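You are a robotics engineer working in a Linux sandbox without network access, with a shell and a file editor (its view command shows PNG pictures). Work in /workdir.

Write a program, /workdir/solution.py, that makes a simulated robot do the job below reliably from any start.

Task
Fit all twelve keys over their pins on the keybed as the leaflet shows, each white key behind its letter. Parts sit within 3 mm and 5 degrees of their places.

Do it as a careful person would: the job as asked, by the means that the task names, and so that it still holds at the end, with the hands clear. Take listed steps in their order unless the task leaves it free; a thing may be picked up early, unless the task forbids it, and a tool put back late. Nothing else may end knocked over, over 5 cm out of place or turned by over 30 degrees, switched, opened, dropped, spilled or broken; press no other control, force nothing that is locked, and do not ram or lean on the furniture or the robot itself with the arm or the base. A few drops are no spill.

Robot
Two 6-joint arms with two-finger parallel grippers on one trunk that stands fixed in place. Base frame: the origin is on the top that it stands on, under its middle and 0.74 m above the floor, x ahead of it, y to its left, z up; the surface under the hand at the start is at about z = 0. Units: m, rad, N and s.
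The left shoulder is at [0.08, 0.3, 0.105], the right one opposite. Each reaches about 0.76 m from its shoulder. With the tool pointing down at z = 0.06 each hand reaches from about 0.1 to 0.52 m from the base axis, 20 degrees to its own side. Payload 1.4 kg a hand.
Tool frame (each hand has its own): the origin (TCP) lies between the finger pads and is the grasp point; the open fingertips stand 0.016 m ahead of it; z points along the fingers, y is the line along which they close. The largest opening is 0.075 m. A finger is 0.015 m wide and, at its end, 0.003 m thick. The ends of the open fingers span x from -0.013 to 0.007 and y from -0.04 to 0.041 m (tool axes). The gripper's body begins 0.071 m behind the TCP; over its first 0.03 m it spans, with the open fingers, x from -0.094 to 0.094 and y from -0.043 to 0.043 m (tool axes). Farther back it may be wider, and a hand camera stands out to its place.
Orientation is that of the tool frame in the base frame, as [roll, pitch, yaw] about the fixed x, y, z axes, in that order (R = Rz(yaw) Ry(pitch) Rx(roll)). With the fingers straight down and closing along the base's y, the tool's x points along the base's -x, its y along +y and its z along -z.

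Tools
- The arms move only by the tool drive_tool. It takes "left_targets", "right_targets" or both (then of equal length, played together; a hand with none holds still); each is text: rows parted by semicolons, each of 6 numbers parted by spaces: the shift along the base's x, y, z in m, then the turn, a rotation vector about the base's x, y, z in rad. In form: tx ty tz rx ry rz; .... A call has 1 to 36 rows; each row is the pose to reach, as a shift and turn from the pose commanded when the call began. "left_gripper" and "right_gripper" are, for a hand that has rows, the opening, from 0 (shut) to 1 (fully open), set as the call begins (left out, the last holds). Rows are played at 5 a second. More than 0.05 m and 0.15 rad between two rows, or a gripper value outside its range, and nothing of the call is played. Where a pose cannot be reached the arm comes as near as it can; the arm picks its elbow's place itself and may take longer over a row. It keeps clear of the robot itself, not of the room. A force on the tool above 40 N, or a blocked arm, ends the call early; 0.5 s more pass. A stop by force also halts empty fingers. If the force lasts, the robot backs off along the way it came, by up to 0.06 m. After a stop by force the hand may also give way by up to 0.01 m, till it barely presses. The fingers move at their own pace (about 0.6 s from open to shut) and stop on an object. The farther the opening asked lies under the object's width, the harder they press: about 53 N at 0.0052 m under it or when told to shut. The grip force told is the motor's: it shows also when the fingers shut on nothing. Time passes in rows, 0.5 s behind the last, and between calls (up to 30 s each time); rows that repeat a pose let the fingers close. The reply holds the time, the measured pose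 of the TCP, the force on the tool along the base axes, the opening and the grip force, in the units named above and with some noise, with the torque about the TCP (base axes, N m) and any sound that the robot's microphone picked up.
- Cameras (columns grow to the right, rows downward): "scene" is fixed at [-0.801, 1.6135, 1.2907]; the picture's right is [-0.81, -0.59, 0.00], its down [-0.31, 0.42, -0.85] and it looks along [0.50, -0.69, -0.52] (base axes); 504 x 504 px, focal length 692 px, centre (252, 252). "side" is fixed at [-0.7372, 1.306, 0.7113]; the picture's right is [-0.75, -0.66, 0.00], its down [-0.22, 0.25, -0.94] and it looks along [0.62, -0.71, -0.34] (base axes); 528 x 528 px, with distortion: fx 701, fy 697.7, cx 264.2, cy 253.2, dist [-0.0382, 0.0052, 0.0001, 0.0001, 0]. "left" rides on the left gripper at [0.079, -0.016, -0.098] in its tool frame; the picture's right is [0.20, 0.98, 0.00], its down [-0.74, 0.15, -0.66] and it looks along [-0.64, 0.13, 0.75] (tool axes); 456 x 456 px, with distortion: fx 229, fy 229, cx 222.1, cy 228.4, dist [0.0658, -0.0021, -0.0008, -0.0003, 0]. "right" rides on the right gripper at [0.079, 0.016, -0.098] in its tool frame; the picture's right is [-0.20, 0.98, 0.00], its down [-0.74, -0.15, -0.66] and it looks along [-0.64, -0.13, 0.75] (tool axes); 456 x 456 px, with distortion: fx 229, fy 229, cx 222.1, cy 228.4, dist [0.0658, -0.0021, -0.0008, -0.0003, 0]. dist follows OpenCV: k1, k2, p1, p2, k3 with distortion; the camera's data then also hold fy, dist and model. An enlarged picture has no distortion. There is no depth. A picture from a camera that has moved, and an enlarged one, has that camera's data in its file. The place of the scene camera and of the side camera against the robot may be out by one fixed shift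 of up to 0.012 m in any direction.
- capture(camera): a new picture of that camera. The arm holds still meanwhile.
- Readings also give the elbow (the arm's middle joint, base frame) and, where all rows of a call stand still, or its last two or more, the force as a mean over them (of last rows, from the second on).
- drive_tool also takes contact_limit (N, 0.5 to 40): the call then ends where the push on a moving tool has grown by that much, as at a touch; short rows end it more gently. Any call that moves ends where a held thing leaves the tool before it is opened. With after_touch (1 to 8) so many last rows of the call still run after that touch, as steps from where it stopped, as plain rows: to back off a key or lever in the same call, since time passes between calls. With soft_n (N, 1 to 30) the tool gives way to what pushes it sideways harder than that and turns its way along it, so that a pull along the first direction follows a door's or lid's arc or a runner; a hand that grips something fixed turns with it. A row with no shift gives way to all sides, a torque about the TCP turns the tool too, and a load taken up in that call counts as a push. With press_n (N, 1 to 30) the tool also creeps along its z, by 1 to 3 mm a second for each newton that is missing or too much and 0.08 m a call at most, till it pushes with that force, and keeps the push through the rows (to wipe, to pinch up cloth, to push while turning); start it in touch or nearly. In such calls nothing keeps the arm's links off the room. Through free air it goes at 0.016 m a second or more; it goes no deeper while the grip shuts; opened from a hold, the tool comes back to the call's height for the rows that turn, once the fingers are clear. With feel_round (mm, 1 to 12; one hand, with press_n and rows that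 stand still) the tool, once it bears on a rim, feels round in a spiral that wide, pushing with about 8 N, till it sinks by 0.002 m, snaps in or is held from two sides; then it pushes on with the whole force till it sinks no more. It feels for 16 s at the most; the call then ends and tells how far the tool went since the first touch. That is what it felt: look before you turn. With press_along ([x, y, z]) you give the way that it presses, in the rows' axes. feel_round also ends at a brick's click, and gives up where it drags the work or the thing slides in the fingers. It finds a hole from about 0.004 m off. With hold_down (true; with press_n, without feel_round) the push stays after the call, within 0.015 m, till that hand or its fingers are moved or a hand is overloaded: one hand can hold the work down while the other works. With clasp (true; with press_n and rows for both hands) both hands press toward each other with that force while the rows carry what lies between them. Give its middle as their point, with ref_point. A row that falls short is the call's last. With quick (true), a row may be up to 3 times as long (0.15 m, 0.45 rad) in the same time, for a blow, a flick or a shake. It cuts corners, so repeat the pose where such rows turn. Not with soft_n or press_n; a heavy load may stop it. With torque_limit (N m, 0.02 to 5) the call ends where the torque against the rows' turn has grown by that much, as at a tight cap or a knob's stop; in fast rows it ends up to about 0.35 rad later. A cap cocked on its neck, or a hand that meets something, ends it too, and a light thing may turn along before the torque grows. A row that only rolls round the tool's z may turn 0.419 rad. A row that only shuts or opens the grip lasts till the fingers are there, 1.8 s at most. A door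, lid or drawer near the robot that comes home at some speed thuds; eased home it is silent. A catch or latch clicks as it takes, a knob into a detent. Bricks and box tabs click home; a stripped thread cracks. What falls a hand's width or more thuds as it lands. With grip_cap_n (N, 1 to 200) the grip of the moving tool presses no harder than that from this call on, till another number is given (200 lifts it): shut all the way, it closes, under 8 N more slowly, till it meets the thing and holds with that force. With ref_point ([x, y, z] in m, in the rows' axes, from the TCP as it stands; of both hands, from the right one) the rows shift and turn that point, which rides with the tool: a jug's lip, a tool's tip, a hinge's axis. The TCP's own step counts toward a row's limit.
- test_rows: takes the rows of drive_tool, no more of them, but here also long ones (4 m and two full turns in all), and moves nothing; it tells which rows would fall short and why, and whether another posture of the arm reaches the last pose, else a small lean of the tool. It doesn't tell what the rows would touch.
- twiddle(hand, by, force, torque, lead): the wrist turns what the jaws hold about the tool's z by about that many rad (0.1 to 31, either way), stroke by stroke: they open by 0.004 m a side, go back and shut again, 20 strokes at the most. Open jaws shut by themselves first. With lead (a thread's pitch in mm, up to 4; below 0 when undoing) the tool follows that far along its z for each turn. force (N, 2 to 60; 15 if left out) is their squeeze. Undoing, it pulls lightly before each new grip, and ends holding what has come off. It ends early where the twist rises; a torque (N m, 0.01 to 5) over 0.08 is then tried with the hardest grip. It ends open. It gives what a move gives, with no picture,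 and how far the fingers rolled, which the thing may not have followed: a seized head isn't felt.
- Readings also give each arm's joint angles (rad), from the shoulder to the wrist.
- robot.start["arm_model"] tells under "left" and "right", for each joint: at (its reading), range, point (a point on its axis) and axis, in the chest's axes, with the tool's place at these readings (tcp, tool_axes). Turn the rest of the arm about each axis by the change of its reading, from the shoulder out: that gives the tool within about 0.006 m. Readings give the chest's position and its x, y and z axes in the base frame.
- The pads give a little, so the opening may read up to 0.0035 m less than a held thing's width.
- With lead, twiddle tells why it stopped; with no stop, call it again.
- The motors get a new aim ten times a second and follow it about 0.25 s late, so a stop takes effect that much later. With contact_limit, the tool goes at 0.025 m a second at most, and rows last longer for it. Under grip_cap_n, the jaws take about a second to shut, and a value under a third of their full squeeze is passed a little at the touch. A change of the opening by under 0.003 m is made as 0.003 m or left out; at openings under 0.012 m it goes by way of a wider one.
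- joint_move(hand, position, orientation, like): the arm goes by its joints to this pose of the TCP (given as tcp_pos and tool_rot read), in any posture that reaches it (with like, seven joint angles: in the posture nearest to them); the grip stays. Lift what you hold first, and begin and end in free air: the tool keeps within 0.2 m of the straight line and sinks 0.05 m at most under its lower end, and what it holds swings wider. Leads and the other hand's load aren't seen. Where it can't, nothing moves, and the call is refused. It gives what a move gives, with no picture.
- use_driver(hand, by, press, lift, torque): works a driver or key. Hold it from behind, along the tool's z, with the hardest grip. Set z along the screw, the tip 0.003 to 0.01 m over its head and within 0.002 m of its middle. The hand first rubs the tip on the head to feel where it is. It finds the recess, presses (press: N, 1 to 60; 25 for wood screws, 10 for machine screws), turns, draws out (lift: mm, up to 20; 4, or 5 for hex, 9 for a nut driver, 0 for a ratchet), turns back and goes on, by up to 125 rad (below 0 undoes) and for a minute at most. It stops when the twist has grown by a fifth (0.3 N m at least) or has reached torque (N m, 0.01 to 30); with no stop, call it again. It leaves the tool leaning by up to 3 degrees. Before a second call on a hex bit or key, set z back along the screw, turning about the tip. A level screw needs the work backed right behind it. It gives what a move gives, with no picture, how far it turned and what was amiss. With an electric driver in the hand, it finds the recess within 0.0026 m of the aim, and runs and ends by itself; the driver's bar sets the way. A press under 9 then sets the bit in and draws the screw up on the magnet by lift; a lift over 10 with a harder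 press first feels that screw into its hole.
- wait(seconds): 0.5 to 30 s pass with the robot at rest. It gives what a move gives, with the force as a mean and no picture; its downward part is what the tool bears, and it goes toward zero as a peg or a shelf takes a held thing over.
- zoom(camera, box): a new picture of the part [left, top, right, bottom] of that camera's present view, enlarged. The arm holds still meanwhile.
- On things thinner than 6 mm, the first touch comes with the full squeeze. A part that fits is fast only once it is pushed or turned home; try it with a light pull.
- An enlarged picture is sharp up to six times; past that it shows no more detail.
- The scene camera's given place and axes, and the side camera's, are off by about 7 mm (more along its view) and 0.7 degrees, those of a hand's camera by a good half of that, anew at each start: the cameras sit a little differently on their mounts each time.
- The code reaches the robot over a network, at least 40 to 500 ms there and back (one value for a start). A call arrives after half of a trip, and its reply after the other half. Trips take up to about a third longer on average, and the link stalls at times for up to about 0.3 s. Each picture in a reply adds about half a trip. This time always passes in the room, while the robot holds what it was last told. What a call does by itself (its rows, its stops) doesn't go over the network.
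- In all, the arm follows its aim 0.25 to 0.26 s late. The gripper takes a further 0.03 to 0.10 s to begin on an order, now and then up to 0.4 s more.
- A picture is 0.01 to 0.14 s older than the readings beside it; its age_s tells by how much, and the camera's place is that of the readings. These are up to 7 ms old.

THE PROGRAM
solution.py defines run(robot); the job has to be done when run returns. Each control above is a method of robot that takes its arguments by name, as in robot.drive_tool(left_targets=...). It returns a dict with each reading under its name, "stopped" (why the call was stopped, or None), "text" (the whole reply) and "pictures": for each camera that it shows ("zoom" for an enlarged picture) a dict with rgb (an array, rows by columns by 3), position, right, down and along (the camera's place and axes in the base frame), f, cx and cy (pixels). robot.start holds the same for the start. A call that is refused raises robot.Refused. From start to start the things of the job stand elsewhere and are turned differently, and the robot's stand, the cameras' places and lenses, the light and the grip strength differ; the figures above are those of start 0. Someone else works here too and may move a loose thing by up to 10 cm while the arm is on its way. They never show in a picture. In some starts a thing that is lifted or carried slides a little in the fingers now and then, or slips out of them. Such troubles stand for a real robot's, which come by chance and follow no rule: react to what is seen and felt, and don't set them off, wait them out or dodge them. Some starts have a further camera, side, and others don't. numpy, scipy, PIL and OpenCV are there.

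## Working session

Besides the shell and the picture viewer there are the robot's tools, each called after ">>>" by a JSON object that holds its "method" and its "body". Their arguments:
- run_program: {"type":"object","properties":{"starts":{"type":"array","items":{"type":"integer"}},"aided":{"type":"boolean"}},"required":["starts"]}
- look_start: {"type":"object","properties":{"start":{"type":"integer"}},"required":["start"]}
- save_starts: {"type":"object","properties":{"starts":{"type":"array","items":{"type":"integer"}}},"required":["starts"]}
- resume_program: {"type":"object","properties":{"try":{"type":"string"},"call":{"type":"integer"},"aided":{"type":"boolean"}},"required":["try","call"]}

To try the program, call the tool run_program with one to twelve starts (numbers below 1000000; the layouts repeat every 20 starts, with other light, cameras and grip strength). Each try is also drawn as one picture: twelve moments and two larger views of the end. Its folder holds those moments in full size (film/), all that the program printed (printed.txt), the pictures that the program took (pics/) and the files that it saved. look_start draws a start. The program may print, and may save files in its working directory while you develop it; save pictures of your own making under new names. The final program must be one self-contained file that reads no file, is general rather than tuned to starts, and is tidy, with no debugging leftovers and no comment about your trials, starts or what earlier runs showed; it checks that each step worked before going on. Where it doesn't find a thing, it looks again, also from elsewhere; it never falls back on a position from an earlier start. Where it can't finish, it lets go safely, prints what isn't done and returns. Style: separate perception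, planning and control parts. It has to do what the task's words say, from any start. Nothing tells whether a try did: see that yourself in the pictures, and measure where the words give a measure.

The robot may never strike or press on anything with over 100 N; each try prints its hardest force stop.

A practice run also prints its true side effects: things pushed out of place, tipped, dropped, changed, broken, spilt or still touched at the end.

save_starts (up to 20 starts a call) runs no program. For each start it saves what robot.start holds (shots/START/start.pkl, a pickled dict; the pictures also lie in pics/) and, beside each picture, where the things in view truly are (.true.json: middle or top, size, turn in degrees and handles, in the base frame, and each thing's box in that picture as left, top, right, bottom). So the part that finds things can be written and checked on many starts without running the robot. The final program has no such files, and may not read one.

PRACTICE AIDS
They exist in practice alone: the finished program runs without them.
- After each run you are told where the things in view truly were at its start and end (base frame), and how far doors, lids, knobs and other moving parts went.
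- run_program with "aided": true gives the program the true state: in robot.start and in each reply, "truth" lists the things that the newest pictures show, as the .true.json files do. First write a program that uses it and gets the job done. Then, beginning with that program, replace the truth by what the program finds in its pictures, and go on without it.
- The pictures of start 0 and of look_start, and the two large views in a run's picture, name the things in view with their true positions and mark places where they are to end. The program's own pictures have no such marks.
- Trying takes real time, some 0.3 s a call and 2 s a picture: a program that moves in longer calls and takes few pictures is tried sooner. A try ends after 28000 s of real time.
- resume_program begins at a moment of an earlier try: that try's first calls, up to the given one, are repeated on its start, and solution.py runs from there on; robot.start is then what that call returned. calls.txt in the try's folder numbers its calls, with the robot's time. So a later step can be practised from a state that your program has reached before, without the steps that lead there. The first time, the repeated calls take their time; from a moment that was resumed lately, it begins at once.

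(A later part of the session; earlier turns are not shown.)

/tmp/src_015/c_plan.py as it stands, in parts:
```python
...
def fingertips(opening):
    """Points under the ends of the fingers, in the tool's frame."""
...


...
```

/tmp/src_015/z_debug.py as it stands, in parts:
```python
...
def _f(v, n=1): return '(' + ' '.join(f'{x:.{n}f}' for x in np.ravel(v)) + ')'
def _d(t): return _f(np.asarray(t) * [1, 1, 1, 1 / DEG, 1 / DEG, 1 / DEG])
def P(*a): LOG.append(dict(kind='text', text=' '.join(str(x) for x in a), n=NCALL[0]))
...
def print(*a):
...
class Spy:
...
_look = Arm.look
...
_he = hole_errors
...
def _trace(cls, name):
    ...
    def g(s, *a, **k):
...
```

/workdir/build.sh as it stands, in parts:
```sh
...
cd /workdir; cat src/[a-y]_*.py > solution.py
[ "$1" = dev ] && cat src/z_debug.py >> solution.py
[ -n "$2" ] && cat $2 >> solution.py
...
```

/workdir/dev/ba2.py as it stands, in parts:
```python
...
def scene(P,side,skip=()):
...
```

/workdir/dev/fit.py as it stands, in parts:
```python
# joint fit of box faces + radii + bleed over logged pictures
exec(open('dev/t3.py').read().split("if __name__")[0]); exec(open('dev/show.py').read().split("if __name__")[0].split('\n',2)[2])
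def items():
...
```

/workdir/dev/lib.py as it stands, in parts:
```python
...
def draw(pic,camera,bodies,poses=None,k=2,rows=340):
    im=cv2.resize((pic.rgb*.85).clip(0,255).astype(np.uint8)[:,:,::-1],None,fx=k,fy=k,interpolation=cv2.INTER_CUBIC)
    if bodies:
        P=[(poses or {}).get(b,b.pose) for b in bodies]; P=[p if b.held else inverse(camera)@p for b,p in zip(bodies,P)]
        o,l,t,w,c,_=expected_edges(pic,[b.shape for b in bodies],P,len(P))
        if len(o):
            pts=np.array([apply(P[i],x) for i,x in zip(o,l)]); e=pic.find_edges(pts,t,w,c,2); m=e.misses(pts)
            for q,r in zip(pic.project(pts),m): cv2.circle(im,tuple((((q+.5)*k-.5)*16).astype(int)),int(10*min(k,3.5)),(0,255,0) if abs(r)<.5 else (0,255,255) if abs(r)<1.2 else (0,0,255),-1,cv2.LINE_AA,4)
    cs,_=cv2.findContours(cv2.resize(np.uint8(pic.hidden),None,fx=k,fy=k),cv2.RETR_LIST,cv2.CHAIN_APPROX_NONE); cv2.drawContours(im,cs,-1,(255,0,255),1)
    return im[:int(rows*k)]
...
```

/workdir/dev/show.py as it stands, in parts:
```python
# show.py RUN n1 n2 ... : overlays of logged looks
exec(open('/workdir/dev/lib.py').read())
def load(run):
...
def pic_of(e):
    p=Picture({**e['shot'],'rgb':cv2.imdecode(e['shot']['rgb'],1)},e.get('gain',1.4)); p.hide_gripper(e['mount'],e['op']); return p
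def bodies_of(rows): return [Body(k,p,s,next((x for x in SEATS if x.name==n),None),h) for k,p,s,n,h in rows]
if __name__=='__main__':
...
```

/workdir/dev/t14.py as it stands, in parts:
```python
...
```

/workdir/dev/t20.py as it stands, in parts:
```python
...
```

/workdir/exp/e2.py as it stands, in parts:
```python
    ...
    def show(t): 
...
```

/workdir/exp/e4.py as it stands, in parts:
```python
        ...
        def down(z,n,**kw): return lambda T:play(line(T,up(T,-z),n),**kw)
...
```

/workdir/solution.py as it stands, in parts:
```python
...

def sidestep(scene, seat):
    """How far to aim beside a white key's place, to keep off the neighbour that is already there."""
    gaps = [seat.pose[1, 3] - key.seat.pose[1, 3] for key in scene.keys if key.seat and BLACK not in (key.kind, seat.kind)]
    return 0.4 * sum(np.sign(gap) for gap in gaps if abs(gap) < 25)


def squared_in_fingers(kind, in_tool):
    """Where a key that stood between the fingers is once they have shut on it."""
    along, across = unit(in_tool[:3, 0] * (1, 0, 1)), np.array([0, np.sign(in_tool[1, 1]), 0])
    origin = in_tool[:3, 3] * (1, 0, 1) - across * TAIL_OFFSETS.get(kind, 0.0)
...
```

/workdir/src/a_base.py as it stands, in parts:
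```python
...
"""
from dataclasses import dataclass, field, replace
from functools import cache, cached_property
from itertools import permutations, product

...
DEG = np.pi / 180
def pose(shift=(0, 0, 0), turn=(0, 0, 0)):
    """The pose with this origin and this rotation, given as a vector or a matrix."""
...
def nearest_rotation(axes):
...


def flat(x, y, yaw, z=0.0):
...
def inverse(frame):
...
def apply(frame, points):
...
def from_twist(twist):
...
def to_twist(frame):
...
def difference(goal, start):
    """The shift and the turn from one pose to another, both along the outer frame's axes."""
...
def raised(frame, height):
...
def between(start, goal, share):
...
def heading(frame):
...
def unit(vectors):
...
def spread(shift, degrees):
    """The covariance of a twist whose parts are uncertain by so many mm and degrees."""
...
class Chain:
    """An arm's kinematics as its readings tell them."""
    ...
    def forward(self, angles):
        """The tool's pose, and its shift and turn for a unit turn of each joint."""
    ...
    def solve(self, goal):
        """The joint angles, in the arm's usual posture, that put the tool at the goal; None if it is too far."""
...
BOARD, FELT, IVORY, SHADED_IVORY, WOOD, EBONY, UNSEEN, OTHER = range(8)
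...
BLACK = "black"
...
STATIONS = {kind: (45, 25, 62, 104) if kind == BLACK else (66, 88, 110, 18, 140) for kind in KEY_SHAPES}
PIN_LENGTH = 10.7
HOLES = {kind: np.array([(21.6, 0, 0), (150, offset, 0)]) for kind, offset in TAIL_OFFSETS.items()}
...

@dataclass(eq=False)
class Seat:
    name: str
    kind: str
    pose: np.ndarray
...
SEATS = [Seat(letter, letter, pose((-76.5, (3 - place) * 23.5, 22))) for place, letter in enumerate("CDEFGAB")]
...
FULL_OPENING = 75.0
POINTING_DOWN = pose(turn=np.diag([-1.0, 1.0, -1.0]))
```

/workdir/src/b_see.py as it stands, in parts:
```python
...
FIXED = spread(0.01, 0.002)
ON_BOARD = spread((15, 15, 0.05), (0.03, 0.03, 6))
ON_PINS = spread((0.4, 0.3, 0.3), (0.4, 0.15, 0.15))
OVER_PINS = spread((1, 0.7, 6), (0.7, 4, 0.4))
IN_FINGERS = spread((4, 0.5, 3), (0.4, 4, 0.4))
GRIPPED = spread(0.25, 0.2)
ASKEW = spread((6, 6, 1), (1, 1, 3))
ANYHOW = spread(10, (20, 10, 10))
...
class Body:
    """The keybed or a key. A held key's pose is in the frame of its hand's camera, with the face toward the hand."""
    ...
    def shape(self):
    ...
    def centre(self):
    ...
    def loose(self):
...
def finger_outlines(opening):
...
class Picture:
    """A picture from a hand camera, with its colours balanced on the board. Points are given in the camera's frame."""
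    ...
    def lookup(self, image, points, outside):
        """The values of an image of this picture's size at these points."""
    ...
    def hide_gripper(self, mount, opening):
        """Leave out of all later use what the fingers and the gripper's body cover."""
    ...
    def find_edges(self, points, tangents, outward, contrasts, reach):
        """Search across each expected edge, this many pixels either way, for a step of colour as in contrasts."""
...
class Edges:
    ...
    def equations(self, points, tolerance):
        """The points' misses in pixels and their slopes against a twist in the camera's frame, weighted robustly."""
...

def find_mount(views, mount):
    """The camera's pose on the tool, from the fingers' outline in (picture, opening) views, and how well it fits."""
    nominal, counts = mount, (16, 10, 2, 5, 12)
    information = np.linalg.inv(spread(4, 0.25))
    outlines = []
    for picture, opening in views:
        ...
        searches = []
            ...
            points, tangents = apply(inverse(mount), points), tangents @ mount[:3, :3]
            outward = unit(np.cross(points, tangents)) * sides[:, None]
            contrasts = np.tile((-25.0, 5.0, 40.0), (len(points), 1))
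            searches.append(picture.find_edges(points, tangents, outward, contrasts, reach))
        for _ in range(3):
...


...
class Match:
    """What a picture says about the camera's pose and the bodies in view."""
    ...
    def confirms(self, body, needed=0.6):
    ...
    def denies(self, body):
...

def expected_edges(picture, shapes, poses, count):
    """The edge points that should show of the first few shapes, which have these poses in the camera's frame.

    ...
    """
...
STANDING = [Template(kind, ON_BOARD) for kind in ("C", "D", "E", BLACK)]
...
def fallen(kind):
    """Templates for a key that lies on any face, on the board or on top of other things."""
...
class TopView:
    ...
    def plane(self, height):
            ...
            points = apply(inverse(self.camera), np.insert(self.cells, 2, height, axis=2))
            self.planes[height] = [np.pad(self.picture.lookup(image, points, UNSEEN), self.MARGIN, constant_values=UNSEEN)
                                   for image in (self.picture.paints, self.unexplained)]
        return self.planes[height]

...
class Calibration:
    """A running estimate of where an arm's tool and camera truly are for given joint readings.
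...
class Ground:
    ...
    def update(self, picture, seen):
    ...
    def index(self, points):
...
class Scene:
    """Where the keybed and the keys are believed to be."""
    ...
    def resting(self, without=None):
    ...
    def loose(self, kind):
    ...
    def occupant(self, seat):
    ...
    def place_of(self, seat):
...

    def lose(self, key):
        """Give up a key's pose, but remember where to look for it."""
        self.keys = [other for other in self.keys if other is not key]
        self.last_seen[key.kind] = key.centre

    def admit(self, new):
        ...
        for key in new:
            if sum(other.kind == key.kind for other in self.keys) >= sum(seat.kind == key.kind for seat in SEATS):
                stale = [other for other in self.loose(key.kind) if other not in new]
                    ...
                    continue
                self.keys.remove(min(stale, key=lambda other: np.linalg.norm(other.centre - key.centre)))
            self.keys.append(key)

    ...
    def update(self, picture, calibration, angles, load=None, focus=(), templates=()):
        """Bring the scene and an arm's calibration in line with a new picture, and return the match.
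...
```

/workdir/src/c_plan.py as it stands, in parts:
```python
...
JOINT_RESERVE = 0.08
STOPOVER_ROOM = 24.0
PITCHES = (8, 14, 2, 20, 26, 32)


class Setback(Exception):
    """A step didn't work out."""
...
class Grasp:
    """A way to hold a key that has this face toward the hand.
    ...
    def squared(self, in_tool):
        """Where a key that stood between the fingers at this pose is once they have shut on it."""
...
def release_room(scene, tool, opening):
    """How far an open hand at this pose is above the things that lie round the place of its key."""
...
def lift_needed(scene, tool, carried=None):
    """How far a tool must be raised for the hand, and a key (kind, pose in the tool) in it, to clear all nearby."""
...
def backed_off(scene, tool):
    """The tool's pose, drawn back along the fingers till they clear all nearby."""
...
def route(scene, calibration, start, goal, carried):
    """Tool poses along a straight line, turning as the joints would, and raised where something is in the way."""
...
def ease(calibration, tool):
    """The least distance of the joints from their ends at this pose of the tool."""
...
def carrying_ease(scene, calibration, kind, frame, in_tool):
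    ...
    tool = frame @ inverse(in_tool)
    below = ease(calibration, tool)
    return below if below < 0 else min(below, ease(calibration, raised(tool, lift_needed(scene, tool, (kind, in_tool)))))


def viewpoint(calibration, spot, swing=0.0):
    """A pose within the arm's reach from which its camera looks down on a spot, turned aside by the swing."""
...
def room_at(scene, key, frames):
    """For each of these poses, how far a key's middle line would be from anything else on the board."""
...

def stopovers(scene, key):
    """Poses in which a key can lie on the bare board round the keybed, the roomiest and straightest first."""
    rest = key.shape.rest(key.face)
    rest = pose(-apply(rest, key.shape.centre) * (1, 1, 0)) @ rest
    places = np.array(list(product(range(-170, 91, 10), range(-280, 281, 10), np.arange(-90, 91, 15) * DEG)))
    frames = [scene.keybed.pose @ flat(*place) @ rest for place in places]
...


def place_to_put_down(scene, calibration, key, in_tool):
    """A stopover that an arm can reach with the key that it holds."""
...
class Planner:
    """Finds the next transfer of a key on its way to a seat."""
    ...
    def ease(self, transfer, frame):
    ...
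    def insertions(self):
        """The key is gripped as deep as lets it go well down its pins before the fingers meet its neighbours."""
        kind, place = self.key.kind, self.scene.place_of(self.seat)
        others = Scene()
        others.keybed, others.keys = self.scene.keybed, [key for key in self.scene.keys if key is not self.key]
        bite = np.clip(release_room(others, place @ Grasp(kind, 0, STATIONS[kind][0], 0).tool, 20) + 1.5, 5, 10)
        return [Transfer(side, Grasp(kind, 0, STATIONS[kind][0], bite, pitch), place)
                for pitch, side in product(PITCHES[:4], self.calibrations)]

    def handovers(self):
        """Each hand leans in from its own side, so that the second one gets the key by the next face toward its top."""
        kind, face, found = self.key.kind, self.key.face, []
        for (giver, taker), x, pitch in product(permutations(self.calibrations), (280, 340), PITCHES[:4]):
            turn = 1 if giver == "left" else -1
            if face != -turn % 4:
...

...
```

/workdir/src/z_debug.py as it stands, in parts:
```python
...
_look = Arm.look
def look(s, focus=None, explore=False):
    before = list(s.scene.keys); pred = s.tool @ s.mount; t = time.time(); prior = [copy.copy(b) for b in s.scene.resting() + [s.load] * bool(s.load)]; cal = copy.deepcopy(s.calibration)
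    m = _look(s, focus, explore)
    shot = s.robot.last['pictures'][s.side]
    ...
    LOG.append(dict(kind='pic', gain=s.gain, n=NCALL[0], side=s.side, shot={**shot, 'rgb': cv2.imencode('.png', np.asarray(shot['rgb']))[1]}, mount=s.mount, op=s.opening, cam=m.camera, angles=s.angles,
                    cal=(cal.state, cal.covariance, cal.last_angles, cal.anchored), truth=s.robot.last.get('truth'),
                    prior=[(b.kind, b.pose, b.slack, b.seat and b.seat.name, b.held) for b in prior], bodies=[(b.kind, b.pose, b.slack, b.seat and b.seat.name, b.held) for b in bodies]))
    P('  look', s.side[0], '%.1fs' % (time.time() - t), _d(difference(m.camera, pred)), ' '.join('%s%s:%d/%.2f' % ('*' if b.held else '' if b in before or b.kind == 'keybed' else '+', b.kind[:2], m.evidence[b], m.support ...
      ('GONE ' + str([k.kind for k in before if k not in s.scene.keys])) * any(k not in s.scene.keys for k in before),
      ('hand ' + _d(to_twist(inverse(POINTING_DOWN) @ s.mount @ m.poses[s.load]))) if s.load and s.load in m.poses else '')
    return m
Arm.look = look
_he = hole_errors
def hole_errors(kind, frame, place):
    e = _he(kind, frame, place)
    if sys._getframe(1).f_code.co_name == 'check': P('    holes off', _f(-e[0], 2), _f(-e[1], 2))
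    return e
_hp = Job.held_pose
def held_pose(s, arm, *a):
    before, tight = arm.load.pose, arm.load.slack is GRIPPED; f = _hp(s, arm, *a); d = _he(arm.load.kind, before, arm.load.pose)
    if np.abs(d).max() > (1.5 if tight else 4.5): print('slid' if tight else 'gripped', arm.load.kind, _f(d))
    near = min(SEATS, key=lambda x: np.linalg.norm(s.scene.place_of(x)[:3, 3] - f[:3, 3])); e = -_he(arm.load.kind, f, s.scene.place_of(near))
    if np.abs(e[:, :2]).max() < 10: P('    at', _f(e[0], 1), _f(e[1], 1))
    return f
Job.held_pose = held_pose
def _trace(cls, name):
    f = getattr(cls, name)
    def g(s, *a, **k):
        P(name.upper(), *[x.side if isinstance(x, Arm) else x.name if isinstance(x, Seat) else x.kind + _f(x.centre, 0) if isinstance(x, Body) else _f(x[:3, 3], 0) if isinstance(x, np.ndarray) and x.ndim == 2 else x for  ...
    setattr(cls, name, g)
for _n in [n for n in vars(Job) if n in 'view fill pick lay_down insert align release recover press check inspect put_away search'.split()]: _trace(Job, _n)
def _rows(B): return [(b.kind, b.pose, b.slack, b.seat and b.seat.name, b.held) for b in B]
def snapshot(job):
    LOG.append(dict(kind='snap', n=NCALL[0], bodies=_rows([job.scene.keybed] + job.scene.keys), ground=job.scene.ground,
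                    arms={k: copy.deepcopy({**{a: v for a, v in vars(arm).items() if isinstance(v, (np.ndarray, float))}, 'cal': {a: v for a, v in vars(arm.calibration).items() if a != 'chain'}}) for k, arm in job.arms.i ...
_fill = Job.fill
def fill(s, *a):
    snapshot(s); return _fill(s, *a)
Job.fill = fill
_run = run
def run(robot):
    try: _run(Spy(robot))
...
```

View /workdir/start0/pics/000_scene.png

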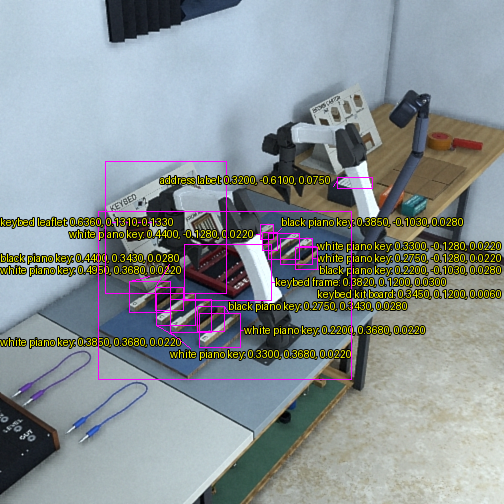

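```bash
cd /workdir; cp src/d_control.py /tmp/d_old.py; cp src/e_job.py /tmp/e_old.py
cat > src/d_control.py <<'EOF'
# ======================================================================================================================
# Control
# ======================================================================================================================

TOUCH = 28.0
EMPTY_GRIP = 6.0
HOVER = 23.0


class Arm:
    """An arm with its gripper and its camera. Poses of the tool are its true ones, as far as they are known."""

    def __init__(self, robot, side, scene):
        self.robot, self.side, self.scene, self.load = robot, side, scene, None
        self.chain = Chain(robot.start, side)
        self.read(robot.start)
        self.command = self.reading
        shot = robot.start["pictures"][side]
        self.nominal_mount = inverse(self.reading) @ self.camera_reading(shot)
        picture = Picture(shot)
        self.gain = picture.gain
        self.mount = find_mount(picture, self.opening, self.nominal_mount)
        self.calibration = Calibration(self.chain, self.mount)

    @staticmethod
    def camera_reading(shot):
        return pose(np.array(shot["position"]) * 1000, nearest_rotation([shot["right"], shot["down"], shot["along"]]))

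    @property
    def angles(self):
        return self.chain.solve(self.reading)

    @property
    def tool(self):
        return self.calibration.tool(self.angles)

    @property
    def carried(self):
        """The held key's kind and its pose in the tool's frame."""
        return self.load and (self.load.kind, self.mount @ self.load.pose)

    def tool_for(self, frame):
        """The pose of the tool that puts the held key at this one."""
        return frame @ inverse(self.carried[1])

    def order(self, control, **options):
        try:
            return control(**options)
        except self.robot.Refused as refusal:
            raise Setback(f"a call was refused ({refusal})") from refusal

    def read(self, reply):
        turn = Rotation.from_euler("xyz", reply[f"{self.side}_tool_rot"]).as_matrix()
        self.reading = pose(np.array(reply[f"{self.side}_tcp_pos"]) * 1000, turn)
        self.opening = reply[f"{self.side}_opening"] * 1000

    def look(self, focus=(), templates=()):
        shot = self.order(self.robot.capture, camera=self.side)["pictures"][self.side]
        self.reading = self.camera_reading(shot) @ inverse(self.nominal_mount)
        picture = Picture(shot, self.gain)
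        self.gain = picture.gain
        picture.hide_gripper(self.mount, self.opening)
        return self.scene.update(picture, self.calibration, self.angles, self.load, focus, templates)

    def play(self, readings, opening=None, **options):
        """Drive through poses given as the arm reads them, and return whether it got to the end unhindered."""
        rows = [difference(reading, self.command) / (1000, 1000, 1000, 1, 1, 1) for reading in readings]
        options[f"{self.side}_targets"] = "; ".join(" ".join(f"{value:.5f}" for value in row) for row in rows)
        if opening is not None:
            options[f"{self.side}_gripper"] = opening / FULL_OPENING
        reply = self.order(self.robot.drive_tool, **options)
        self.read(reply)
        through = not reply["stopped"] and not any("out of reach" in name for name in reply)
        self.command = between(readings[-1], self.reading, 0.4) if through else self.reading
        if self.load and (self.opening < EMPTY_GRIP or "left the" in str(reply["stopped"])):
            self.scene.lose(self.unload())
            raise Setback("the key has slipped from the fingers")
        return through

    def follow(self, path, stride=30.0, opening=None, **options):
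        """Move the tool through these poses, by at most the stride in a row."""
        readings = [self.command]
        for tool in path:
            angles = self.calibration.angles(tool)
            if angles is None:
                raise Setback("a place is out of reach")
            start, goal = readings[-1], self.chain.forward(angles)[0]
            step = difference(goal, start)
            count = 1 + int(max(np.linalg.norm(step[:3]) / stride, np.linalg.norm(step[3:]) / 0.13))
            readings += [between(start, goal, (row + 1) / count) for row in range(count)]
        readings = readings[1:] + readings[-1:]
        return all(self.play(part, opening, **options) for part in np.array_split(readings, 1 + len(readings) // 34))

    def rise(self, height):
        self.follow([raised(self.tool, height)], 8.0)

    def lower(self, goal, stride=4.0):
        """Move gently to a pose nearby, and stop at a touch."""
        return self.follow([goal], stride, contact_limit=TOUCH)

    def withdraw(self):
        """Take the empty hand back the way its fingers point, till it is clear."""
        self.follow([backed_off(self.scene, self.tool)], 8.0)

    def travel(self, goal, opening=None):
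        """Go up clear of everything, and over to the goal or as near above it as is clear."""
        lift = lift_needed(self.scene, self.tool, self.carried)
        if lift > 3:
            self.rise(lift)
        path = route(self.scene, self.calibration, self.tool, goal, self.carried)[1:]
        if not self.follow(path, opening=None if self.load else opening):
            raise Setback(f"the {self.side} arm didn't get through")

    def park(self):
        """Go to a place in front of the arm's own shoulder, out of the other arm's way."""
        place = pose(self.chain.points[0] * (1, 1.1, 0) + (250, 0, 125)) @ POINTING_DOWN
        if np.linalg.norm(self.tool[:3, 3] - place[:3, 3]) > 40:
            self.travel(place)

    def set_fingers(self, opening):
        self.play([self.command] * 4, opening)

    def unload(self):
        """Count the held key as loose from now on, at the place where the fingers have it."""
        key = self.load
        key.pose, key.slack, key.held, self.load = self.tool @ self.carried[1], ON_BOARD, False, None
        return key

    def release(self, play):
        key = self.unload()
        self.set_fingers(self.opening + play)
        return key

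    def reach_round(self, key, grasp, certainty=0.85):
        """Bring the open fingers round a key by sight. At least one picture must show it with this certainty."""
        self.travel(backed_off(self.scene, key.pose @ grasp.tool), grasp.width + grasp.play)
        certain = False
        for attempt in range(7):
            before, seen = key.centre, self.look([key])
            certain |= seen.confirms(key, certainty)
            goal = key.pose @ grasp.tool
            miss = np.abs(to_twist(inverse(goal) @ self.tool))
            arrived = (miss[:3] < (2.5, min(2.5, grasp.play / 5), 1.2 + 0.3 * attempt)).all()
            if key not in self.scene.keys or np.linalg.norm(key.centre - before) > 15:
                raise Setback("the key isn't where it was")
            if not seen.confirms(key, certainty - 0.25) or (arrived and not certain):
                self.scene.lose(key)
                raise Setback("the key doesn't look as expected")
            if miss[0] > 6 or miss[1] > grasp.play / 4 or np.linalg.norm(miss[3:]) > 3 * DEG:
                self.follow([backed_off(self.scene, self.tool), backed_off(self.scene, goal)], 8.0)
            elif arrived:
                return
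            elif not self.lower(goal, 5.0):
                raise Setback("the fingers met something beside the key")
        raise Setback("the hand doesn't settle at the key")

    def grip(self, key, grasp):
        in_tool = grasp.squared(inverse(self.tool) @ key.pose)
        self.set_fingers(0)
        if not -4.5 < self.opening - grasp.width < 2.5:
            self.set_fingers(grasp.width + grasp.play)
            self.withdraw()
            self.scene.lose(key)
            raise Setback("the fingers didn't shut on the key")
        key.pose, key.slack, key.held, self.load = inverse(self.mount) @ in_tool, IN_FINGERS, True, key

    def pick(self, key, grasp):
        self.reach_round(key, grasp)
        self.grip(key, grasp)
        self.rise(lift_needed(self.scene, self.tool, self.carried))
        self.sight_load()

    def watch_load(self):
        """Look at the held key in the open, where enough of it is seen to tell whether it has slid."""
        key, seen = self.load, self.look([self.load])
        if seen.confirms(key):
            if key.slack is IN_FINGERS or np.abs(hole_errors(key.kind, seen.poses[key], key.pose)).max() > 0.6:
                key.pose, key.slack = seen.poses[key], GRIPPED
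        return seen

    def sight_load(self, in_the_open=True, landmark=None):
        """The held key's pose by a new picture, which must also show the landmark if one is given."""
        seen = self.watch_load() if in_the_open else self.look()
        if seen.denies(self.load) or (in_the_open and not seen.confirms(self.load)):
            raise Setback("the key isn't in the fingers as it was")
        if landmark and not seen.confirms(landmark):
            raise Setback("the keybed doesn't look as expected")
        return seen.camera @ self.load.pose

    def lay_down(self, place):
        self.travel(self.tool_for(place))
        self.watch_load()
        if room_at(self.scene, self.load, [place])[0] < STOPOVER_ROOM / 2:
            raise Setback("the place for the key isn't free")
        self.lower(self.tool_for(raised(place, -1.5)))
        key = self.release(16)
        key.pose = flat(*key.centre[:2], heading(key.pose)) @ centred_rest(key)
        self.withdraw()
        if not self.look([key]).confirms(key, 0.8):
            self.scene.lose(key)

    def put_away(self):
        self.load.slack = IN_FINGERS
        self.lay_down(place_to_put_down(self.scene, self.calibration, self.load, self.carried[1]))

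    def align(self, place, height, frame):
        """Bring the held key by sight from where it was last seen to this height over a place; tell where it gets."""
        goal = raised(place, height)
        for turn in range(5):
            errors = hole_errors(self.load.kind, frame, goal)
            near = (np.abs(errors) < np.array([1.1, 0.8, 2.2]) + 0.1 * turn).all()
            if near or (turn > 1 and errors[:, 2].max() < -3):
                break
            tool = self.tool_for(goal)
            self.follow([raised(tool, 4)] * int(errors[:, 2].mean() > -3) + [tool], 3.0, contact_limit=TOUCH)
            frame = self.sight_load(height >= HOVER, self.scene.keybed)
        return frame

    def insert(self, seat):
        """Lower the held key till both pins are in it, and let it go."""
        place, keybed = self.scene.place_of(seat), self.scene.keybed
        self.travel(self.tool_for(place))
        for shift in (0, 0, 1.5, -1.5):
            aim = place @ pose((shift, sidestep(self.scene, seat), 0))
            frame = self.align(aim, HOVER, self.sight_load(True, keybed))
            frame = self.align(aim, PIN_LENGTH + 3, frame)
            if height_over(seat.kind, frame, place) < PIN_LENGTH + 7:
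                seated = self.tool_for(aim)
                clear = max(0.0, -release_room(self.scene, seated, self.opening + RELEASE_PLAY))
                self.lower(raised(seated, clear - 2), 2.5)
                frame = self.sight_load(False, keybed)
            if height_over(seat.kind, frame, place) < PIN_LENGTH - 2:
                key = self.release(RELEASE_PLAY)
                key.pose, key.slack, key.seat = place, ON_PINS, seat
                return self.rise(lift_needed(self.scene, self.tool))
            self.rise(HOVER + 8 - height_over(seat.kind, frame, place))
            self.load.slack = IN_FINGERS
        raise Setback("the key doesn't go over its pins")

    def press(self, key):
        """Push a key down its pins with the shut fingertips."""
        tool = key.pose @ Grasp(key.kind, 0, STATIONS[key.kind][0], 3, PITCHES[0]).tool
        self.travel(tool, 0)
        self.look()
        self.lower(tool, 2.5)
        self.rise(lift_needed(self.scene, self.tool))

    def hand_over(self, goal, taker, grasp):
        """Hold the key at the goal for the other arm to take it."""
        self.travel(self.tool_for(goal))
        offered = Body(self.load.kind, self.sight_load(), OFFERED, face=grasp.face)
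        self.scene.keys.append(offered)
        try:
            taker.reach_round(offered, grasp, 0.65)
            taker.grip(offered, grasp)
        except Setback:
            taker.withdraw()
            self.scene.drop(offered)
            raise
        self.scene.drop(self.release(20))
        self.follow([self.tool @ pose((0, 0, -45))], 8.0)
        self.park()
        taker.sight_load()


EOF
cat > src/e_job.py <<'EOF'
# ======================================================================================================================
# The job
# ======================================================================================================================

SIDES = {"left": 1, "right": -1}


class Job:
    def __init__(self, robot):
        self.scene = Scene()
        self.arms = {side: Arm(robot, side, self.scene) for side in SIDES}

    def call(self, side):
        """The arm of this side, with the other one out of its way."""
        for arm in self.arms.values():
            if arm.side != side:
                arm.park()
        return self.arms[side]

    def nearest_side(self, spot):
        return min(self.arms, key=lambda side: np.linalg.norm(self.arms[side].chain.points[0, :2] - spot[:2]))

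    def beside_keybed(self, x, y):
        return apply(self.scene.keybed.pose, (x, y, 0))[:2]

    def go_and_see(self, side, spot, swing=0.0):
        """Take an arm to where its camera looks at a spot. A swing above 0 turns it toward its own side."""
        arm = self.call(side)
        arm.travel(viewpoint(arm.calibration, np.array(spot, float), SIDES[side] * swing), opening=0)
        return arm

    def anchor(self, side):
        """Calibrate an arm by finding the keybed and seeing it from several places."""
        sign, calibration = SIDES[side], self.arms[side].calibration
        spots = [self.beside_keybed(-50, 0)] if self.scene.keybed else []
        for spot in spots + list(product((320, 260, 400), sign * np.array([70, 0, 150, -70]))):
            self.go_and_see(side, spot, 0.3).look()
            if calibration.anchored:
                for x, y, swing in ((-40, 50, -0.2), (-90, 90, 0.4), (-100, 170, 0.0)):
                    self.go_and_see(side, self.beside_keybed(x, sign * y), swing).look()
            if calibration.anchored:
                return
        raise Setback(f"the {side} camera doesn't find the keybed")

    def survey(self):
        """Have each hand look over the keys on its side of the keybed."""
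        for side, sign in SIDES.items():
            for x in (-150, -70, 10, 90):
                if not self.arms[side].calibration.anchored:
                    self.anchor(side)
                self.go_and_see(side, self.beside_keybed(x, sign * 240)).look(templates=STANDING)

    def search(self, kind, views, templates):
        """Take these (spot, swing) views till one more key of this kind is found."""
        missing = self.scene.missing(kind)
        for spot, swing in views:
            if not missing or self.scene.missing(kind) < missing:
                break
            self.go_and_see(self.nearest_side(spot), spot, swing).look(templates=templates)

    def get_ready(self):
        """Put right what a setback has left: a doubted calibration, a key still in a hand, a key lost from sight."""
        for side, arm in self.arms.items():
            if not arm.calibration.anchored:
                self.anchor(side)
            if arm.load:
                self.call(side).put_away()
        while self.scene.last_seen:
            kind, spot = self.scene.last_seen.popitem()
            shifts = ((0, 0), (0, 70), (0, -70), (-70, 0), (70, 0))
            views = [(spot[:2] + shift, swing) for swing, shift in product((0.0, 0.9, -0.9), shifts)]
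            self.search(kind, views, STANDING + fallen(kind))

    def find(self, seat):
        """The nearest loose key that belongs on this seat."""
        if not self.scene.loose(seat.kind):
            places = product((0.0, 0.9, -0.9), (240, -240, 130, -130, 350, -350, 0), (-10, -110, 90, -200))
            views = [(self.beside_keybed(x, y), swing) for swing, y, x in places]
            self.search(seat.kind, views, STANDING + fallen(seat.kind))
        keys = self.scene.loose(seat.kind)
        return min(keys, key=lambda key: np.linalg.norm(key.centre - self.scene.place_of(seat)[:3, 3]), default=None)

    def advance(self, key, seat):
        """Bring a key one transfer nearer to its seat."""
        calibrations = {side: arm.calibration for side, arm in self.arms.items()}
        transfer = Planner(self.scene, calibrations, key, seat).next_transfer()
        arm = self.call(transfer.side)
        arm.pick(key, transfer.grasp)
        if transfer.taker:
            arm.hand_over(transfer.goal, self.arms[transfer.taker.side], transfer.taker.grasp)
        elif transfer.is_stopover:
            arm.lay_down(transfer.goal)
        else:
            arm.insert(seat)
            if not is_home(self.examine(arm, [key]), key):
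                self.verify(key, arm.side)

    def examine(self, arm, keys):
        """Look at keys on the keybed without taking for granted that they are down."""
        for key in keys:
            key.slack = OVER_PINS
        seen = arm.look(keys)
        for key in keys:
            key.slack = ON_PINS
        return seen

    def views_of(self, keys, spot):
        """Matches of keys on the keybed, as one hand after the other sees them from aside."""
        for swing, side in product((-0.5, 0.1), SIDES):
            yield self.examine(self.go_and_see(side, spot, swing), keys)

    def verify(self, key, side, may_press=True):
        """Look closely at a key that may not be home. Press it if it is just high; count it as loose if it is off."""
        against = []
        for seen in self.views_of([key], key.centre):
            if is_home(seen, key):
                return
            against += [seen] * (seen.confirms(key) or seen.denies(key))
        if not against:
            return
        seen = max(against, key=lambda seen: seen.support[key])
        errors = np.abs(hole_errors(key.kind, seen.poses[key], key.pose))
        if may_press and seen.confirms(key) and (errors < (2, 2, PIN_LENGTH - 2)).all():
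            self.call(side).press(key)
            return self.verify(key, side, False)
        key.pose, key.slack, key.seat = seen.poses[key], ASKEW, None
        if not seen.confirms(key, 0.8):
            self.scene.lose(key)
        raise Setback("the key doesn't sit on its pins")

    def fill(self, seat):
        for _ in range(10):
            try:
                self.get_ready()
                key = None if self.scene.occupant(seat) else self.find(seat)
                if not key:
                    return
                self.advance(key, seat)
            except Setback as setback:
                print(f"Key {seat.name}: {setback}.")

    def inspect(self):
        """Look over all keys on the keybed once more, and closely at those that seem to be off."""
        doubtful = [key for key in self.scene.keys if key.seat]
        against = set()
        for seen in islice(self.views_of(doubtful[:], self.scene.keybed.centre), 2):
            doubtful = [key for key in doubtful if not is_home(seen, key)]
            against |= {key for key in doubtful if seen.confirms(key) or seen.denies(key)}
        for key in doubtful:
            if key in against:
                with suppress(Setback):
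                    self.verify(key, self.nearest_side(key.centre))

    def unfilled(self):
        return [seat for seat in SEATS if not self.scene.occupant(seat)]

    def work(self):
        self.survey()
        for _ in range(2):
            for seat in self.unfilled():
                self.fill(seat)
            self.inspect()
            if not self.unfilled():
                break

    def finish(self):
        """Empty the hands, take them away and tell what is left to do."""
        for side, arm in self.arms.items():
            for _ in range(3):
                with suppress(Setback):
                    if arm.load:
                        self.call(side).put_away()
                    arm.park()
        missing = ", ".join(seat.name for seat in self.unfilled())
        print(f"Not done: the keys {missing} aren't fitted." if missing else "All twelve keys are fitted.")


def run(robot):
    job = Job(robot)
    try:
        job.work()
    except Exception as error:
        print(f"Stopping early: {error}.")
    job.finish()
EOF
python - <<'EOF'
import re
def sub(path, old, new, count=1):
    s=open(path).read(); assert s.count(old)>=1, (path, old); open(path,'w').write(s.replace(old,new,count))
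A,B,C='src/a_base.py','src/b_see.py','src/c_plan.py'
sub(A,'from dataclasses import','from contextlib import suppress\nfrom dataclasses import')
sub(A,'from itertools import permutations, product','from itertools import islice, permutations, product')
sub(A,'''

@dataclass(eq=False)
class Seat:''','''

def hole_errors(kind, frame, place):
    """From a key's two holes to where they are when it lies at the place, in the place's axes."""
    return HOLES[kind] - apply(inverse(place) @ frame, HOLES[kind])


def height_over(kind, frame, place):
    return -hole_errors(kind, frame, place)[:, 2].min()


@dataclass(eq=False)
class Seat:''')
sub(B,'ASKEW = spread','OFFERED = spread(4, 2)\nASKEW = spread')
s=open(B).read()
a=s.index('def find_mount('); b=s.index('@dataclass\nclass Match')
s=s[:a]+'''def find_mount(picture, opening, nominal):
    """The camera's pose on the tool, from the fingers' outline in a picture."""
    mount, information = nominal, np.linalg.inv(spread(4, 0.25))
    rows = [(start + share * (end - start), unit(end - start), side)
            for outline, side in zip(finger_outlines(opening), (1, -1))
            for start, end, count in zip(outline, outline[1:], (16, 10, 2, 5, 12))
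            for share in np.linspace(0.15, 0.6 if end[0] < -20 else 0.85, count)]
    outline, directions, sides = map(np.array, zip(*rows))
    contrasts = np.tile((-25.0, 5.0, 40.0), (len(outline), 1))
    for reach in (20, 14, 10, 7, 5, 3, 2, 2):
        points, tangents = apply(inverse(mount), outline), directions @ mount[:3, :3]
        edges = picture.find_edges(points, tangents, unit(np.cross(points, tangents)) * sides[:, None], contrasts, reach)
        for _ in range(3):
            miss, slope = edges.equations(apply(inverse(mount), outline), max(0.5, reach / 2))
            pull = slope.T @ miss - information @ to_twist(inverse(nominal) @ mount)
            mount = mount @ from_twist(np.linalg.solve(slope.T @ slope + information, pull))
    return mount


'''+s[b:]
open(B,'w').write(s)
sub(B,'''def expected_edges(''','''def is_home(seen, key):
    """Whether a match shows a key of the keybed down on its pins."""
    return seen.confirms(key) and np.abs(hole_errors(key.kind, seen.poses[key], key.pose)).max() < 2


def expected_edges(''')
sub(B,'''    def lose(self, key):
        """Give up a key's pose, but remember where to look for it."""
        self.keys = [other for other in self.keys if other is not key]
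''','''    def missing(self, kind):
        """How many keys of a kind aren't known."""
        return sum(seat.kind == kind for seat in SEATS) - sum(key.kind == kind for key in self.keys)

    def drop(self, key):
        self.keys = [other for other in self.keys if other is not key]

    def lose(self, key):
        """Give up a key's pose, but remember where to look for it."""
        self.drop(key)
''')
sub(B,"if sum(other.kind == key.kind for other in self.keys) >= sum(seat.kind == key.kind for seat in SEATS):","if self.missing(key.kind) <= 0:")
sub(B,"self.keys.remove(min(stale","self.drop(min(stale")
sub(C,'STOPOVER_ROOM = 24.0\n','STOPOVER_ROOM = 24.0\nRELEASE_PLAY = 8.0\n')
sub(C,'''def stopovers(scene, key):
    """Poses in which a key can lie on the bare board round the keybed, the roomiest and straightest first."""
    rest = key.shape.rest(key.face)
    rest = pose(-apply(rest, key.shape.centre) * (1, 1, 0)) @ rest
''','''def centred_rest(key):
    """The pose in which a key lies along x on the board, with its middle over the origin."""
    rest = key.shape.rest(key.face)
    return pose(-apply(rest, key.shape.centre) * (1, 1, 0)) @ rest


def stopovers(scene, key):
    """Poses in which a key can lie on the bare board round the keybed, the roomiest and straightest first."""
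    rest = centred_rest(key)
''')
sub(C,'''@dataclass
class Transfer:''','''def sidestep(scene, seat):
    """How far to aim beside a white key's place, to keep off the neighbour that is already there."""
    whites = [key.seat for key in scene.keys if key.seat and BLACK not in (key.kind, seat.kind)]
    gaps = [seat.pose[1, 3] - other.pose[1, 3] for other in whites]
    return 0.4 * sum(np.sign(gap) for gap in gaps if abs(gap) < 25)


@dataclass
class Transfer:''')
s=open(C).read()
a=s.index("        kind, place = self.key.kind, self.scene.place_of(self.seat)"); b=s.index("    def handovers")
s=s[:a]+'''        kind, place = self.key.kind, self.scene.place_of(self.seat)
        others = Scene()
        others.keybed, others.keys = self.scene.keybed, [key for key in self.scene.keys if key.seat]
        for station in STATIONS[kind]:
            level = Grasp(kind, 0, station, 0)
            depth = release_room(others, place @ level.tool, level.width + RELEASE_PLAY)
            if depth > -1:
                return [Transfer(side, Grasp(kind, 0, station, np.clip(depth + 1.5, 5, 10), pitch), place)
                        for pitch, side in product(PITCHES[:4], self.calibrations)]
        return []

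'''+s[b:]
open(C,'w').write(s)
Z='src/z_debug.py'
s=open(Z).read()
s=s.replace("def look(s, focus=None, explore=False):","def look(s, focus=(), templates=()):").replace("m = _look(s, focus, explore)","m = _look(s, focus, templates); explore = bool(templates)")
s=s.replace("b.seat and b.seat.name, b.held)","b.seat and b.seat.name, b.held, b.face)").replace("b is focus","b in focus")
s=s.replace("truth=s.robot.last.get('truth'),","truth=s.robot.last.get('truth'), focus=[i for i, b in enumerate(s0) if b in focus], ntemp=len(templates),")
s=s.replace("before = list(s.scene.keys);","before = list(s.scene.keys); s0 = s.scene.resting() + [s.load] * bool(s.load);")
s=s.replace("b.kind[:2], m.evidence[b]","b.kind[:2] + ('^%d' % b.face) * bool(b.face), m.evidence[b]")
s=s.replace("('hand ' + _d(","'' if s.calibration.anchored else 'UNANCHORED', '' if m.evidence else 'EMPTY', ('hand ' + _d(")
a=s.index("_he = hole_errors"); b=s.index("def _trace")
s=s[:a]+'''_he = hole_errors
_ex = Job.examine
def examine(s, arm, keys):
    m = _ex(s, arm, keys)
    for k in keys:
        if k in m.poses: e = _he(k.kind, m.poses[k], k.pose); P('    holes off', k.seat.name.replace(' sharp', '#'), _f(-e[0], 2), _f(-e[1], 2), '%d/%d%%' % (m.evidence[k], 100 * m.support[k]) if k in m.support else '')
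    return m
Job.examine = examine
_wl = Arm.watch_load
def watch_load(arm):
    before, tight = arm.load.pose, arm.load.slack is GRIPPED; m = _wl(arm); d = _he(arm.load.kind, before, arm.load.pose)
    if np.abs(d).max() > (1.5 if tight else 4.5): print('slid' if tight else 'gripped', arm.load.kind, _f(d))
    return m
Arm.watch_load = watch_load
_sl = Arm.sight_load
def sight_load(arm, *a):
    f = _sl(arm, *a)
    near = min(SEATS, key=lambda x: np.linalg.norm(arm.scene.place_of(x)[:3, 3] - f[:3, 3])); e = -_he(arm.load.kind, f, arm.scene.place_of(near))
    if np.abs(e[:, :2]).max() < 10: P('    at', _f(e[0], 1), _f(e[1], 1))
    return f
Arm.sight_load = sight_load
_nt = Planner.next_transfer
def next_transfer(s):
    t = time.time(); r = _nt(s); g = r.grasp
    P('PLAN %.1fs' % (time.time() - t), r.side, 'face', g.face, 'station', g.station, 'bite %.1f' % g.bite, 'pitch', g.pitch, 'rev' * g.reverse, 'play', g.play, 'stopover' * r.is_stopover, 'handover' * bool(r.taker))
    return r
Planner.next_transfer = next_transfer
'''+s[b:]
s=s.replace("""for _n in [n for n in vars(Job) if n in 'view fill pick lay_down insert align release recover press check inspect put_away search'.split()]: _trace(Job, _n)""","""for _n in 'go_and_see anchor fill verify inspect search finish'.split(): _trace(Job, _n)
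for _n in 'pick lay_down insert align release press put_away hand_over reach_round'.split(): _trace(Arm, _n)""")
s=s.replace("else x for x in a]); r","else '' if isinstance(x, (list, Grasp)) else _f(x, 0) if isinstance(x, np.ndarray) else x for x in a]); r")
s=s.replace("P(name.upper(), *[","P(name.upper(), getattr(s, 'side', ''), *[")
s=s.replace("ground=job.scene.ground,","ground=job.scene.ground.paint.astype(np.uint8),")
s=s.replace("_run = run\n","""_work = Job.work
def work(s):
    try: _work(s)
    except Exception as x: P(traceback.format_exc()); print("CRASH", repr(x)); raise
Job.work = work
_run = run
""")
open(Z,'w').write(s)
sub('dev/lib.py',"o,l,t,w,c,_=expected_edges","o,l,t,w,_e,c,_=expected_edges")
sub('dev/show.py',"return [Body(k,p,s,next((x for x in SEATS if x.name==n),None),h) for k,p,s,n,h in rows]","return [Body(k,p,next((x for x in (FIXED,ON_BOARD,ON_PINS,OVER_PINS,IN_FINGERS,GRIPPED,ASKEW,ANYHOW,OFFERED) if np.allclose(x,s)),s),next((x for x in SEATS if x.name==n),None),*h) for k,p,s,n,*h in rows]")
EOF
cat > dev/snap.py <<'EOF'
exec(open('/workdir/dev/show.py').read().split("if __name__")[0])
def restore(run,n=10**6):
    L=load(run); s=[e for e in L['log'] if e['kind']=='snap' and e['n']<=n][-1]
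    sc=Scene(); B=bodies_of(s['bodies']); sc.keybed=B[0]; sc.keys=B[1:]; C={}
    if isinstance(s['ground'],np.ndarray) and s['ground'].shape==sc.ground.paint.shape: sc.ground.paint=s['ground'].astype(int)
    else:
        for e in L['log']:
            if e['kind']=='pic' and e['n']<=s['n'] and e['bodies']:
                bs=bodies_of(e['bodies']); sc.ground.update(pic_of(e),Match(e['cam'],None,{b:b.pose for b in bs}))
    for k,a in s['arms'].items():
        C[k]=Calibration(Chain(L['start'],k),a['mount']); vars(C[k]).update(a['cal'])
    return sc,C,s
EOF
sed -i 's/m=sc.update(pic_of(e),c,e\[.angles.\],None,None,True)/m=sc.update(pic_of(e),c,e["angles"],None,(),STANDING)/' dev/t20.py
./build.sh dev && awk 'length>120{print FILENAME": "FNR}' src/[a-y]*.py; python -m pyflakes src/../solution.py 2>&1 | head; time python dev/t20.py 015_start13 015_start6
```

```text
1792 solution.py
src/b_see.py: 187
src/b_see.py: 421
src/c_plan.py: 124
python3.13: No module named pyflakes
015_start13 24s 9 CDEFGbbbb ['7:ke150/0.54', '9:ke59/0.48', '11:ke53/0.08', '14:C232/0.52', '18:ke220/0.29', '20:ke200/0.43', '22:ke44/0.55']
015_start6 17s 12 ABCDEFGbbbbb []
real	0m42.513s
user	0m46.281s
sys	0m0.496s
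```

```bash
cd /workdir; (python dev/t20.py 015_start14 015_start15 015_start17 015_start18 015_start19 015_start20 015_start21 015_start22 015_start23 015_start24 014_start11 014_start12 014_start16 014_start20 > /tmp/t20.txt 2>&1 &) 
cat > dev/t22.py <<'EOF'
# planner on logged scenes
exec(open('dev/snap.py').read())
for r in sys.argv[1:]:
    sc,C,s=restore(r,60); print(r,s['n'],len(sc.keys))
    for seat in SEATS:
        if sc.occupant(seat): continue
        for step in range(4):
            key=min(sc.loose(seat.kind),key=lambda k:np.linalg.norm(k.centre-sc.place_of(seat)[:3,3]))
            t=time.time()
            try: T=Planner(sc,C,key,seat).next_transfer()
            except Setback as x: print(seat.name,x); sc.drop(key); break
            g=T.grasp; print(seat.name,'%.1fs'%(time.time()-t),key.centre.round(),T.side,g.station,'%.1f'%g.bite,g.pitch,g.reverse,g.play,'stop' if T.is_stopover else '',apply(T.goal,key.shape.centre).round(),round(heading(T.goal)/DEG))
            key.pose=T.goal
            if not T.is_stopover: key.seat=seat; break
EOF
sleep 2; python dev/t22.py 015_start20 015_start21 015_start22
```

```text
015_start20 50 12
D 2.3s [ 334. -128.   10.] right 66 10.0 8 False 20 stop [284. -10.  10.] -14
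D 0.1s [284. -10.  10.] left 66 10.0 8 False 20  [386. 169.  32.] 1
E 0.1s [215. 367.  10.] left 66 10.0 2 False 20  [387. 145.  32.] 1
F 4.8s [ 445. -125.   10.] right 66 10.0 8 False 20 stop [284. -10.  10.] -14
F 0.1s [284. -10.  10.] left 66 5.0 8 False 14  [387. 122.  32.] 1
G 0.1s [490. 373.  10.] left 66 10.0 2 False 20  [388.  98.  32.] 1
A 0.1s [324. 369.  10.] left 66 10.0 8 False 20  [388.  75.  32.] 1
B 0.1s [ 279. -128.   10.] right 66 7.7 20 False 20  [389.  51.  32.] 1
C sharp 0.1s [269. 343.  16.] left 45 10.0 8 False 20  [411. 183.  38.] 1
D sharp 0.1s [435. 347.  16.] left 45 10.0 8 False 20  [411. 155.  38.] 1
F sharp 0.1s [435. 347.  16.] left 45 10.0 8 False 20  [412. 114.  38.] 1
G sharp 1.1s [ 224. -105.   16.] right 45 10.0 8 False 20 stop [264. -31.  16.] 1
G sharp 0.1s [264. -31.  16.] left 45 10.0 8 False 20  [413.  87.  38.] 1
A sharp 1.2s [ 499. -100.   16.] right 45 10.0 26 False 20 stop [274. -30.  16.] 1
A sharp 0.1s [274. -30.  16.] left 45 10.0 14 False 20  [413.  60.  38.] 1
015_start21 48 12
D 5.5s [ 336. -201.   10.] right 66 10.0 8 False 20 stop [287. -93.  10.] 0
D 0.1s [287. -93.  10.] left 66 10.0 8 False 20  [393.  95.  32.] 0
E 0.1s [223. 296.  10.] left 66 10.0 8 False 20  [393.  71.  32.] 0
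F 0.1s [ 446. -200.   10.] right 66 5.0 20 False 20  [393.  48.  32.] 0
G 0.1s [500. 298.  10.] left 66 10.0 8 False 20  [393.  24.  32.] 0
A 0.1s [334. 295.  10.] left 66 10.0 8 False 20  [393.   1.  32.] 0
B 0.1s [ 280. -201.   10.] right 66 7.7 14 False 20  [393. -23.  32.] 0
C sharp 0.1s [279. 271.  16.] left 45 10.0 8 False 20  [417. 109.  38.] 0
D sharp 0.1s [444. 272.  16.] left 45 10.0 8 False 20  [417.  81.  38.] 0
F sharp 1.2s [ 391. -176.   16.] right 45 10.0 8 False 20 stop [247. -63.  16.] -60
F sharp 0.1s [247. -63.  16.] left 45 10.0 8 False 20  [417.  39.  38.] 0
G sharp 0.1s [ 225. -177.   16.] right 45 10.0 20 False 20  [417.  12.  38.] 0
A sharp 1.2s [ 501. -176.   16.] right 45 10.0 26 False 20 stop [227. -23.  16.] 75
A sharp 0.1s [227. -23.  16.] right 45 10.0 20 False 20  [418. -14.  38.] 0Traceback (most recent call last):
  File "/workdir/dev/t22.py", line 4, in <module>
    sc,C,s=restore(r,60); print(r,s['n'],len(sc.keys))
           ~~~~~~~^^^^^^
  File "<string>", line 3, in restore
IndexError: list index out of range
```

```bash
cd /workdir; python - <<'EOF'
def sub(path, old, new, count=1):
    s=open(path).read(); assert s.count(old)>=1, (path, old); open(path,'w').write(s.replace(old,new,count))
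A,B,C='src/a_base.py','src/b_see.py','src/c_plan.py'
sub(B,"        edges = picture.find_edges(points, tangents, unit(np.cross(points, tangents)) * sides[:, None], contrasts, reach)\n","        outward = unit(np.cross(points, tangents)) * sides[:, None]\n        edges = picture.find_edges(points, tangents, outward, contrasts, reach)\n")
sub(B,"""            self.planes[height] = [np.pad(self.picture.lookup(image, points, UNSEEN), self.MARGIN, constant_values=UNSEEN)
                                   for image in (self.picture.paints, self.unexplained)]
""","""            planes = [self.picture.lookup(image, points, UNSEEN) for image in (self.picture.paints, self.unexplained)]
            self.planes[height] = [np.pad(plane, self.MARGIN, constant_values=UNSEEN) for plane in planes]
""")
sub(C,"""    below = ease(calibration, tool)
    return below if below < 0 else min(below, ease(calibration, raised(tool, lift_needed(scene, tool, (kind, in_tool)))))
""","""    below = ease(calibration, tool)
    if below < 0:
        return below
    return min(below, ease(calibration, raised(tool, lift_needed(scene, tool, (kind, in_tool)))))
""")
EOF
./build.sh dev; cat /tmp/t20.txt
cat > dev/undef.py <<'EOF'
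# crude check for undefined global names and unused ones
import ast,sys,builtins,symtable
src=open(sys.argv[1]).read(); t=symtable.symtable(src,'x','exec'); top={s.get_name() for s in t.get_symbols() if s.is_assigned() or s.is_imported() or s.is_namespace()}
used=set()
def walk(x):
    for s in x.get_symbols():
        if s.is_referenced() and (s.is_global() or x is t):
            used.add(s.get_name())
            if s.get_name() not in top and not hasattr(builtins,s.get_name()): print('undefined',s.get_name(),'in',x.get_name())
    for c in x.get_children(): walk(c)
walk(t); print('unused',top-used)
tree=ast.parse(src); attrs={n.attr for n in ast.walk(tree) if isinstance(n,ast.Attribute)}
print('unused methods',[f.name for c in ast.walk(tree) if isinstance(c,ast.ClassDef) for f in c.body if isinstance(f,ast.FunctionDef) and f.name not in attrs and f.name[:2]!='__'])
for f in ast.walk(tree):
    if isinstance(f,ast.FunctionDef):
        names={n.id for n in ast.walk(f) if isinstance(n,ast.Name) and isinstance(n.ctx,ast.Load)}
        u=[a.arg for a in f.args.args if a.arg not in names and a.arg!='self']+[n.id for n in ast.walk(f) if isinstance(n,ast.Name) and isinstance(n.ctx,ast.Store) and n.id not in names and n.id!='_']
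        if u: print('unused local',f.name,u)
EOF
cat src/[a-y]_*.py > /tmp/final.py; python dev/undef.py /tmp/final.py
```

```text
1795 solution.py
unused {'white_key', 'run'}
unused methods []
```

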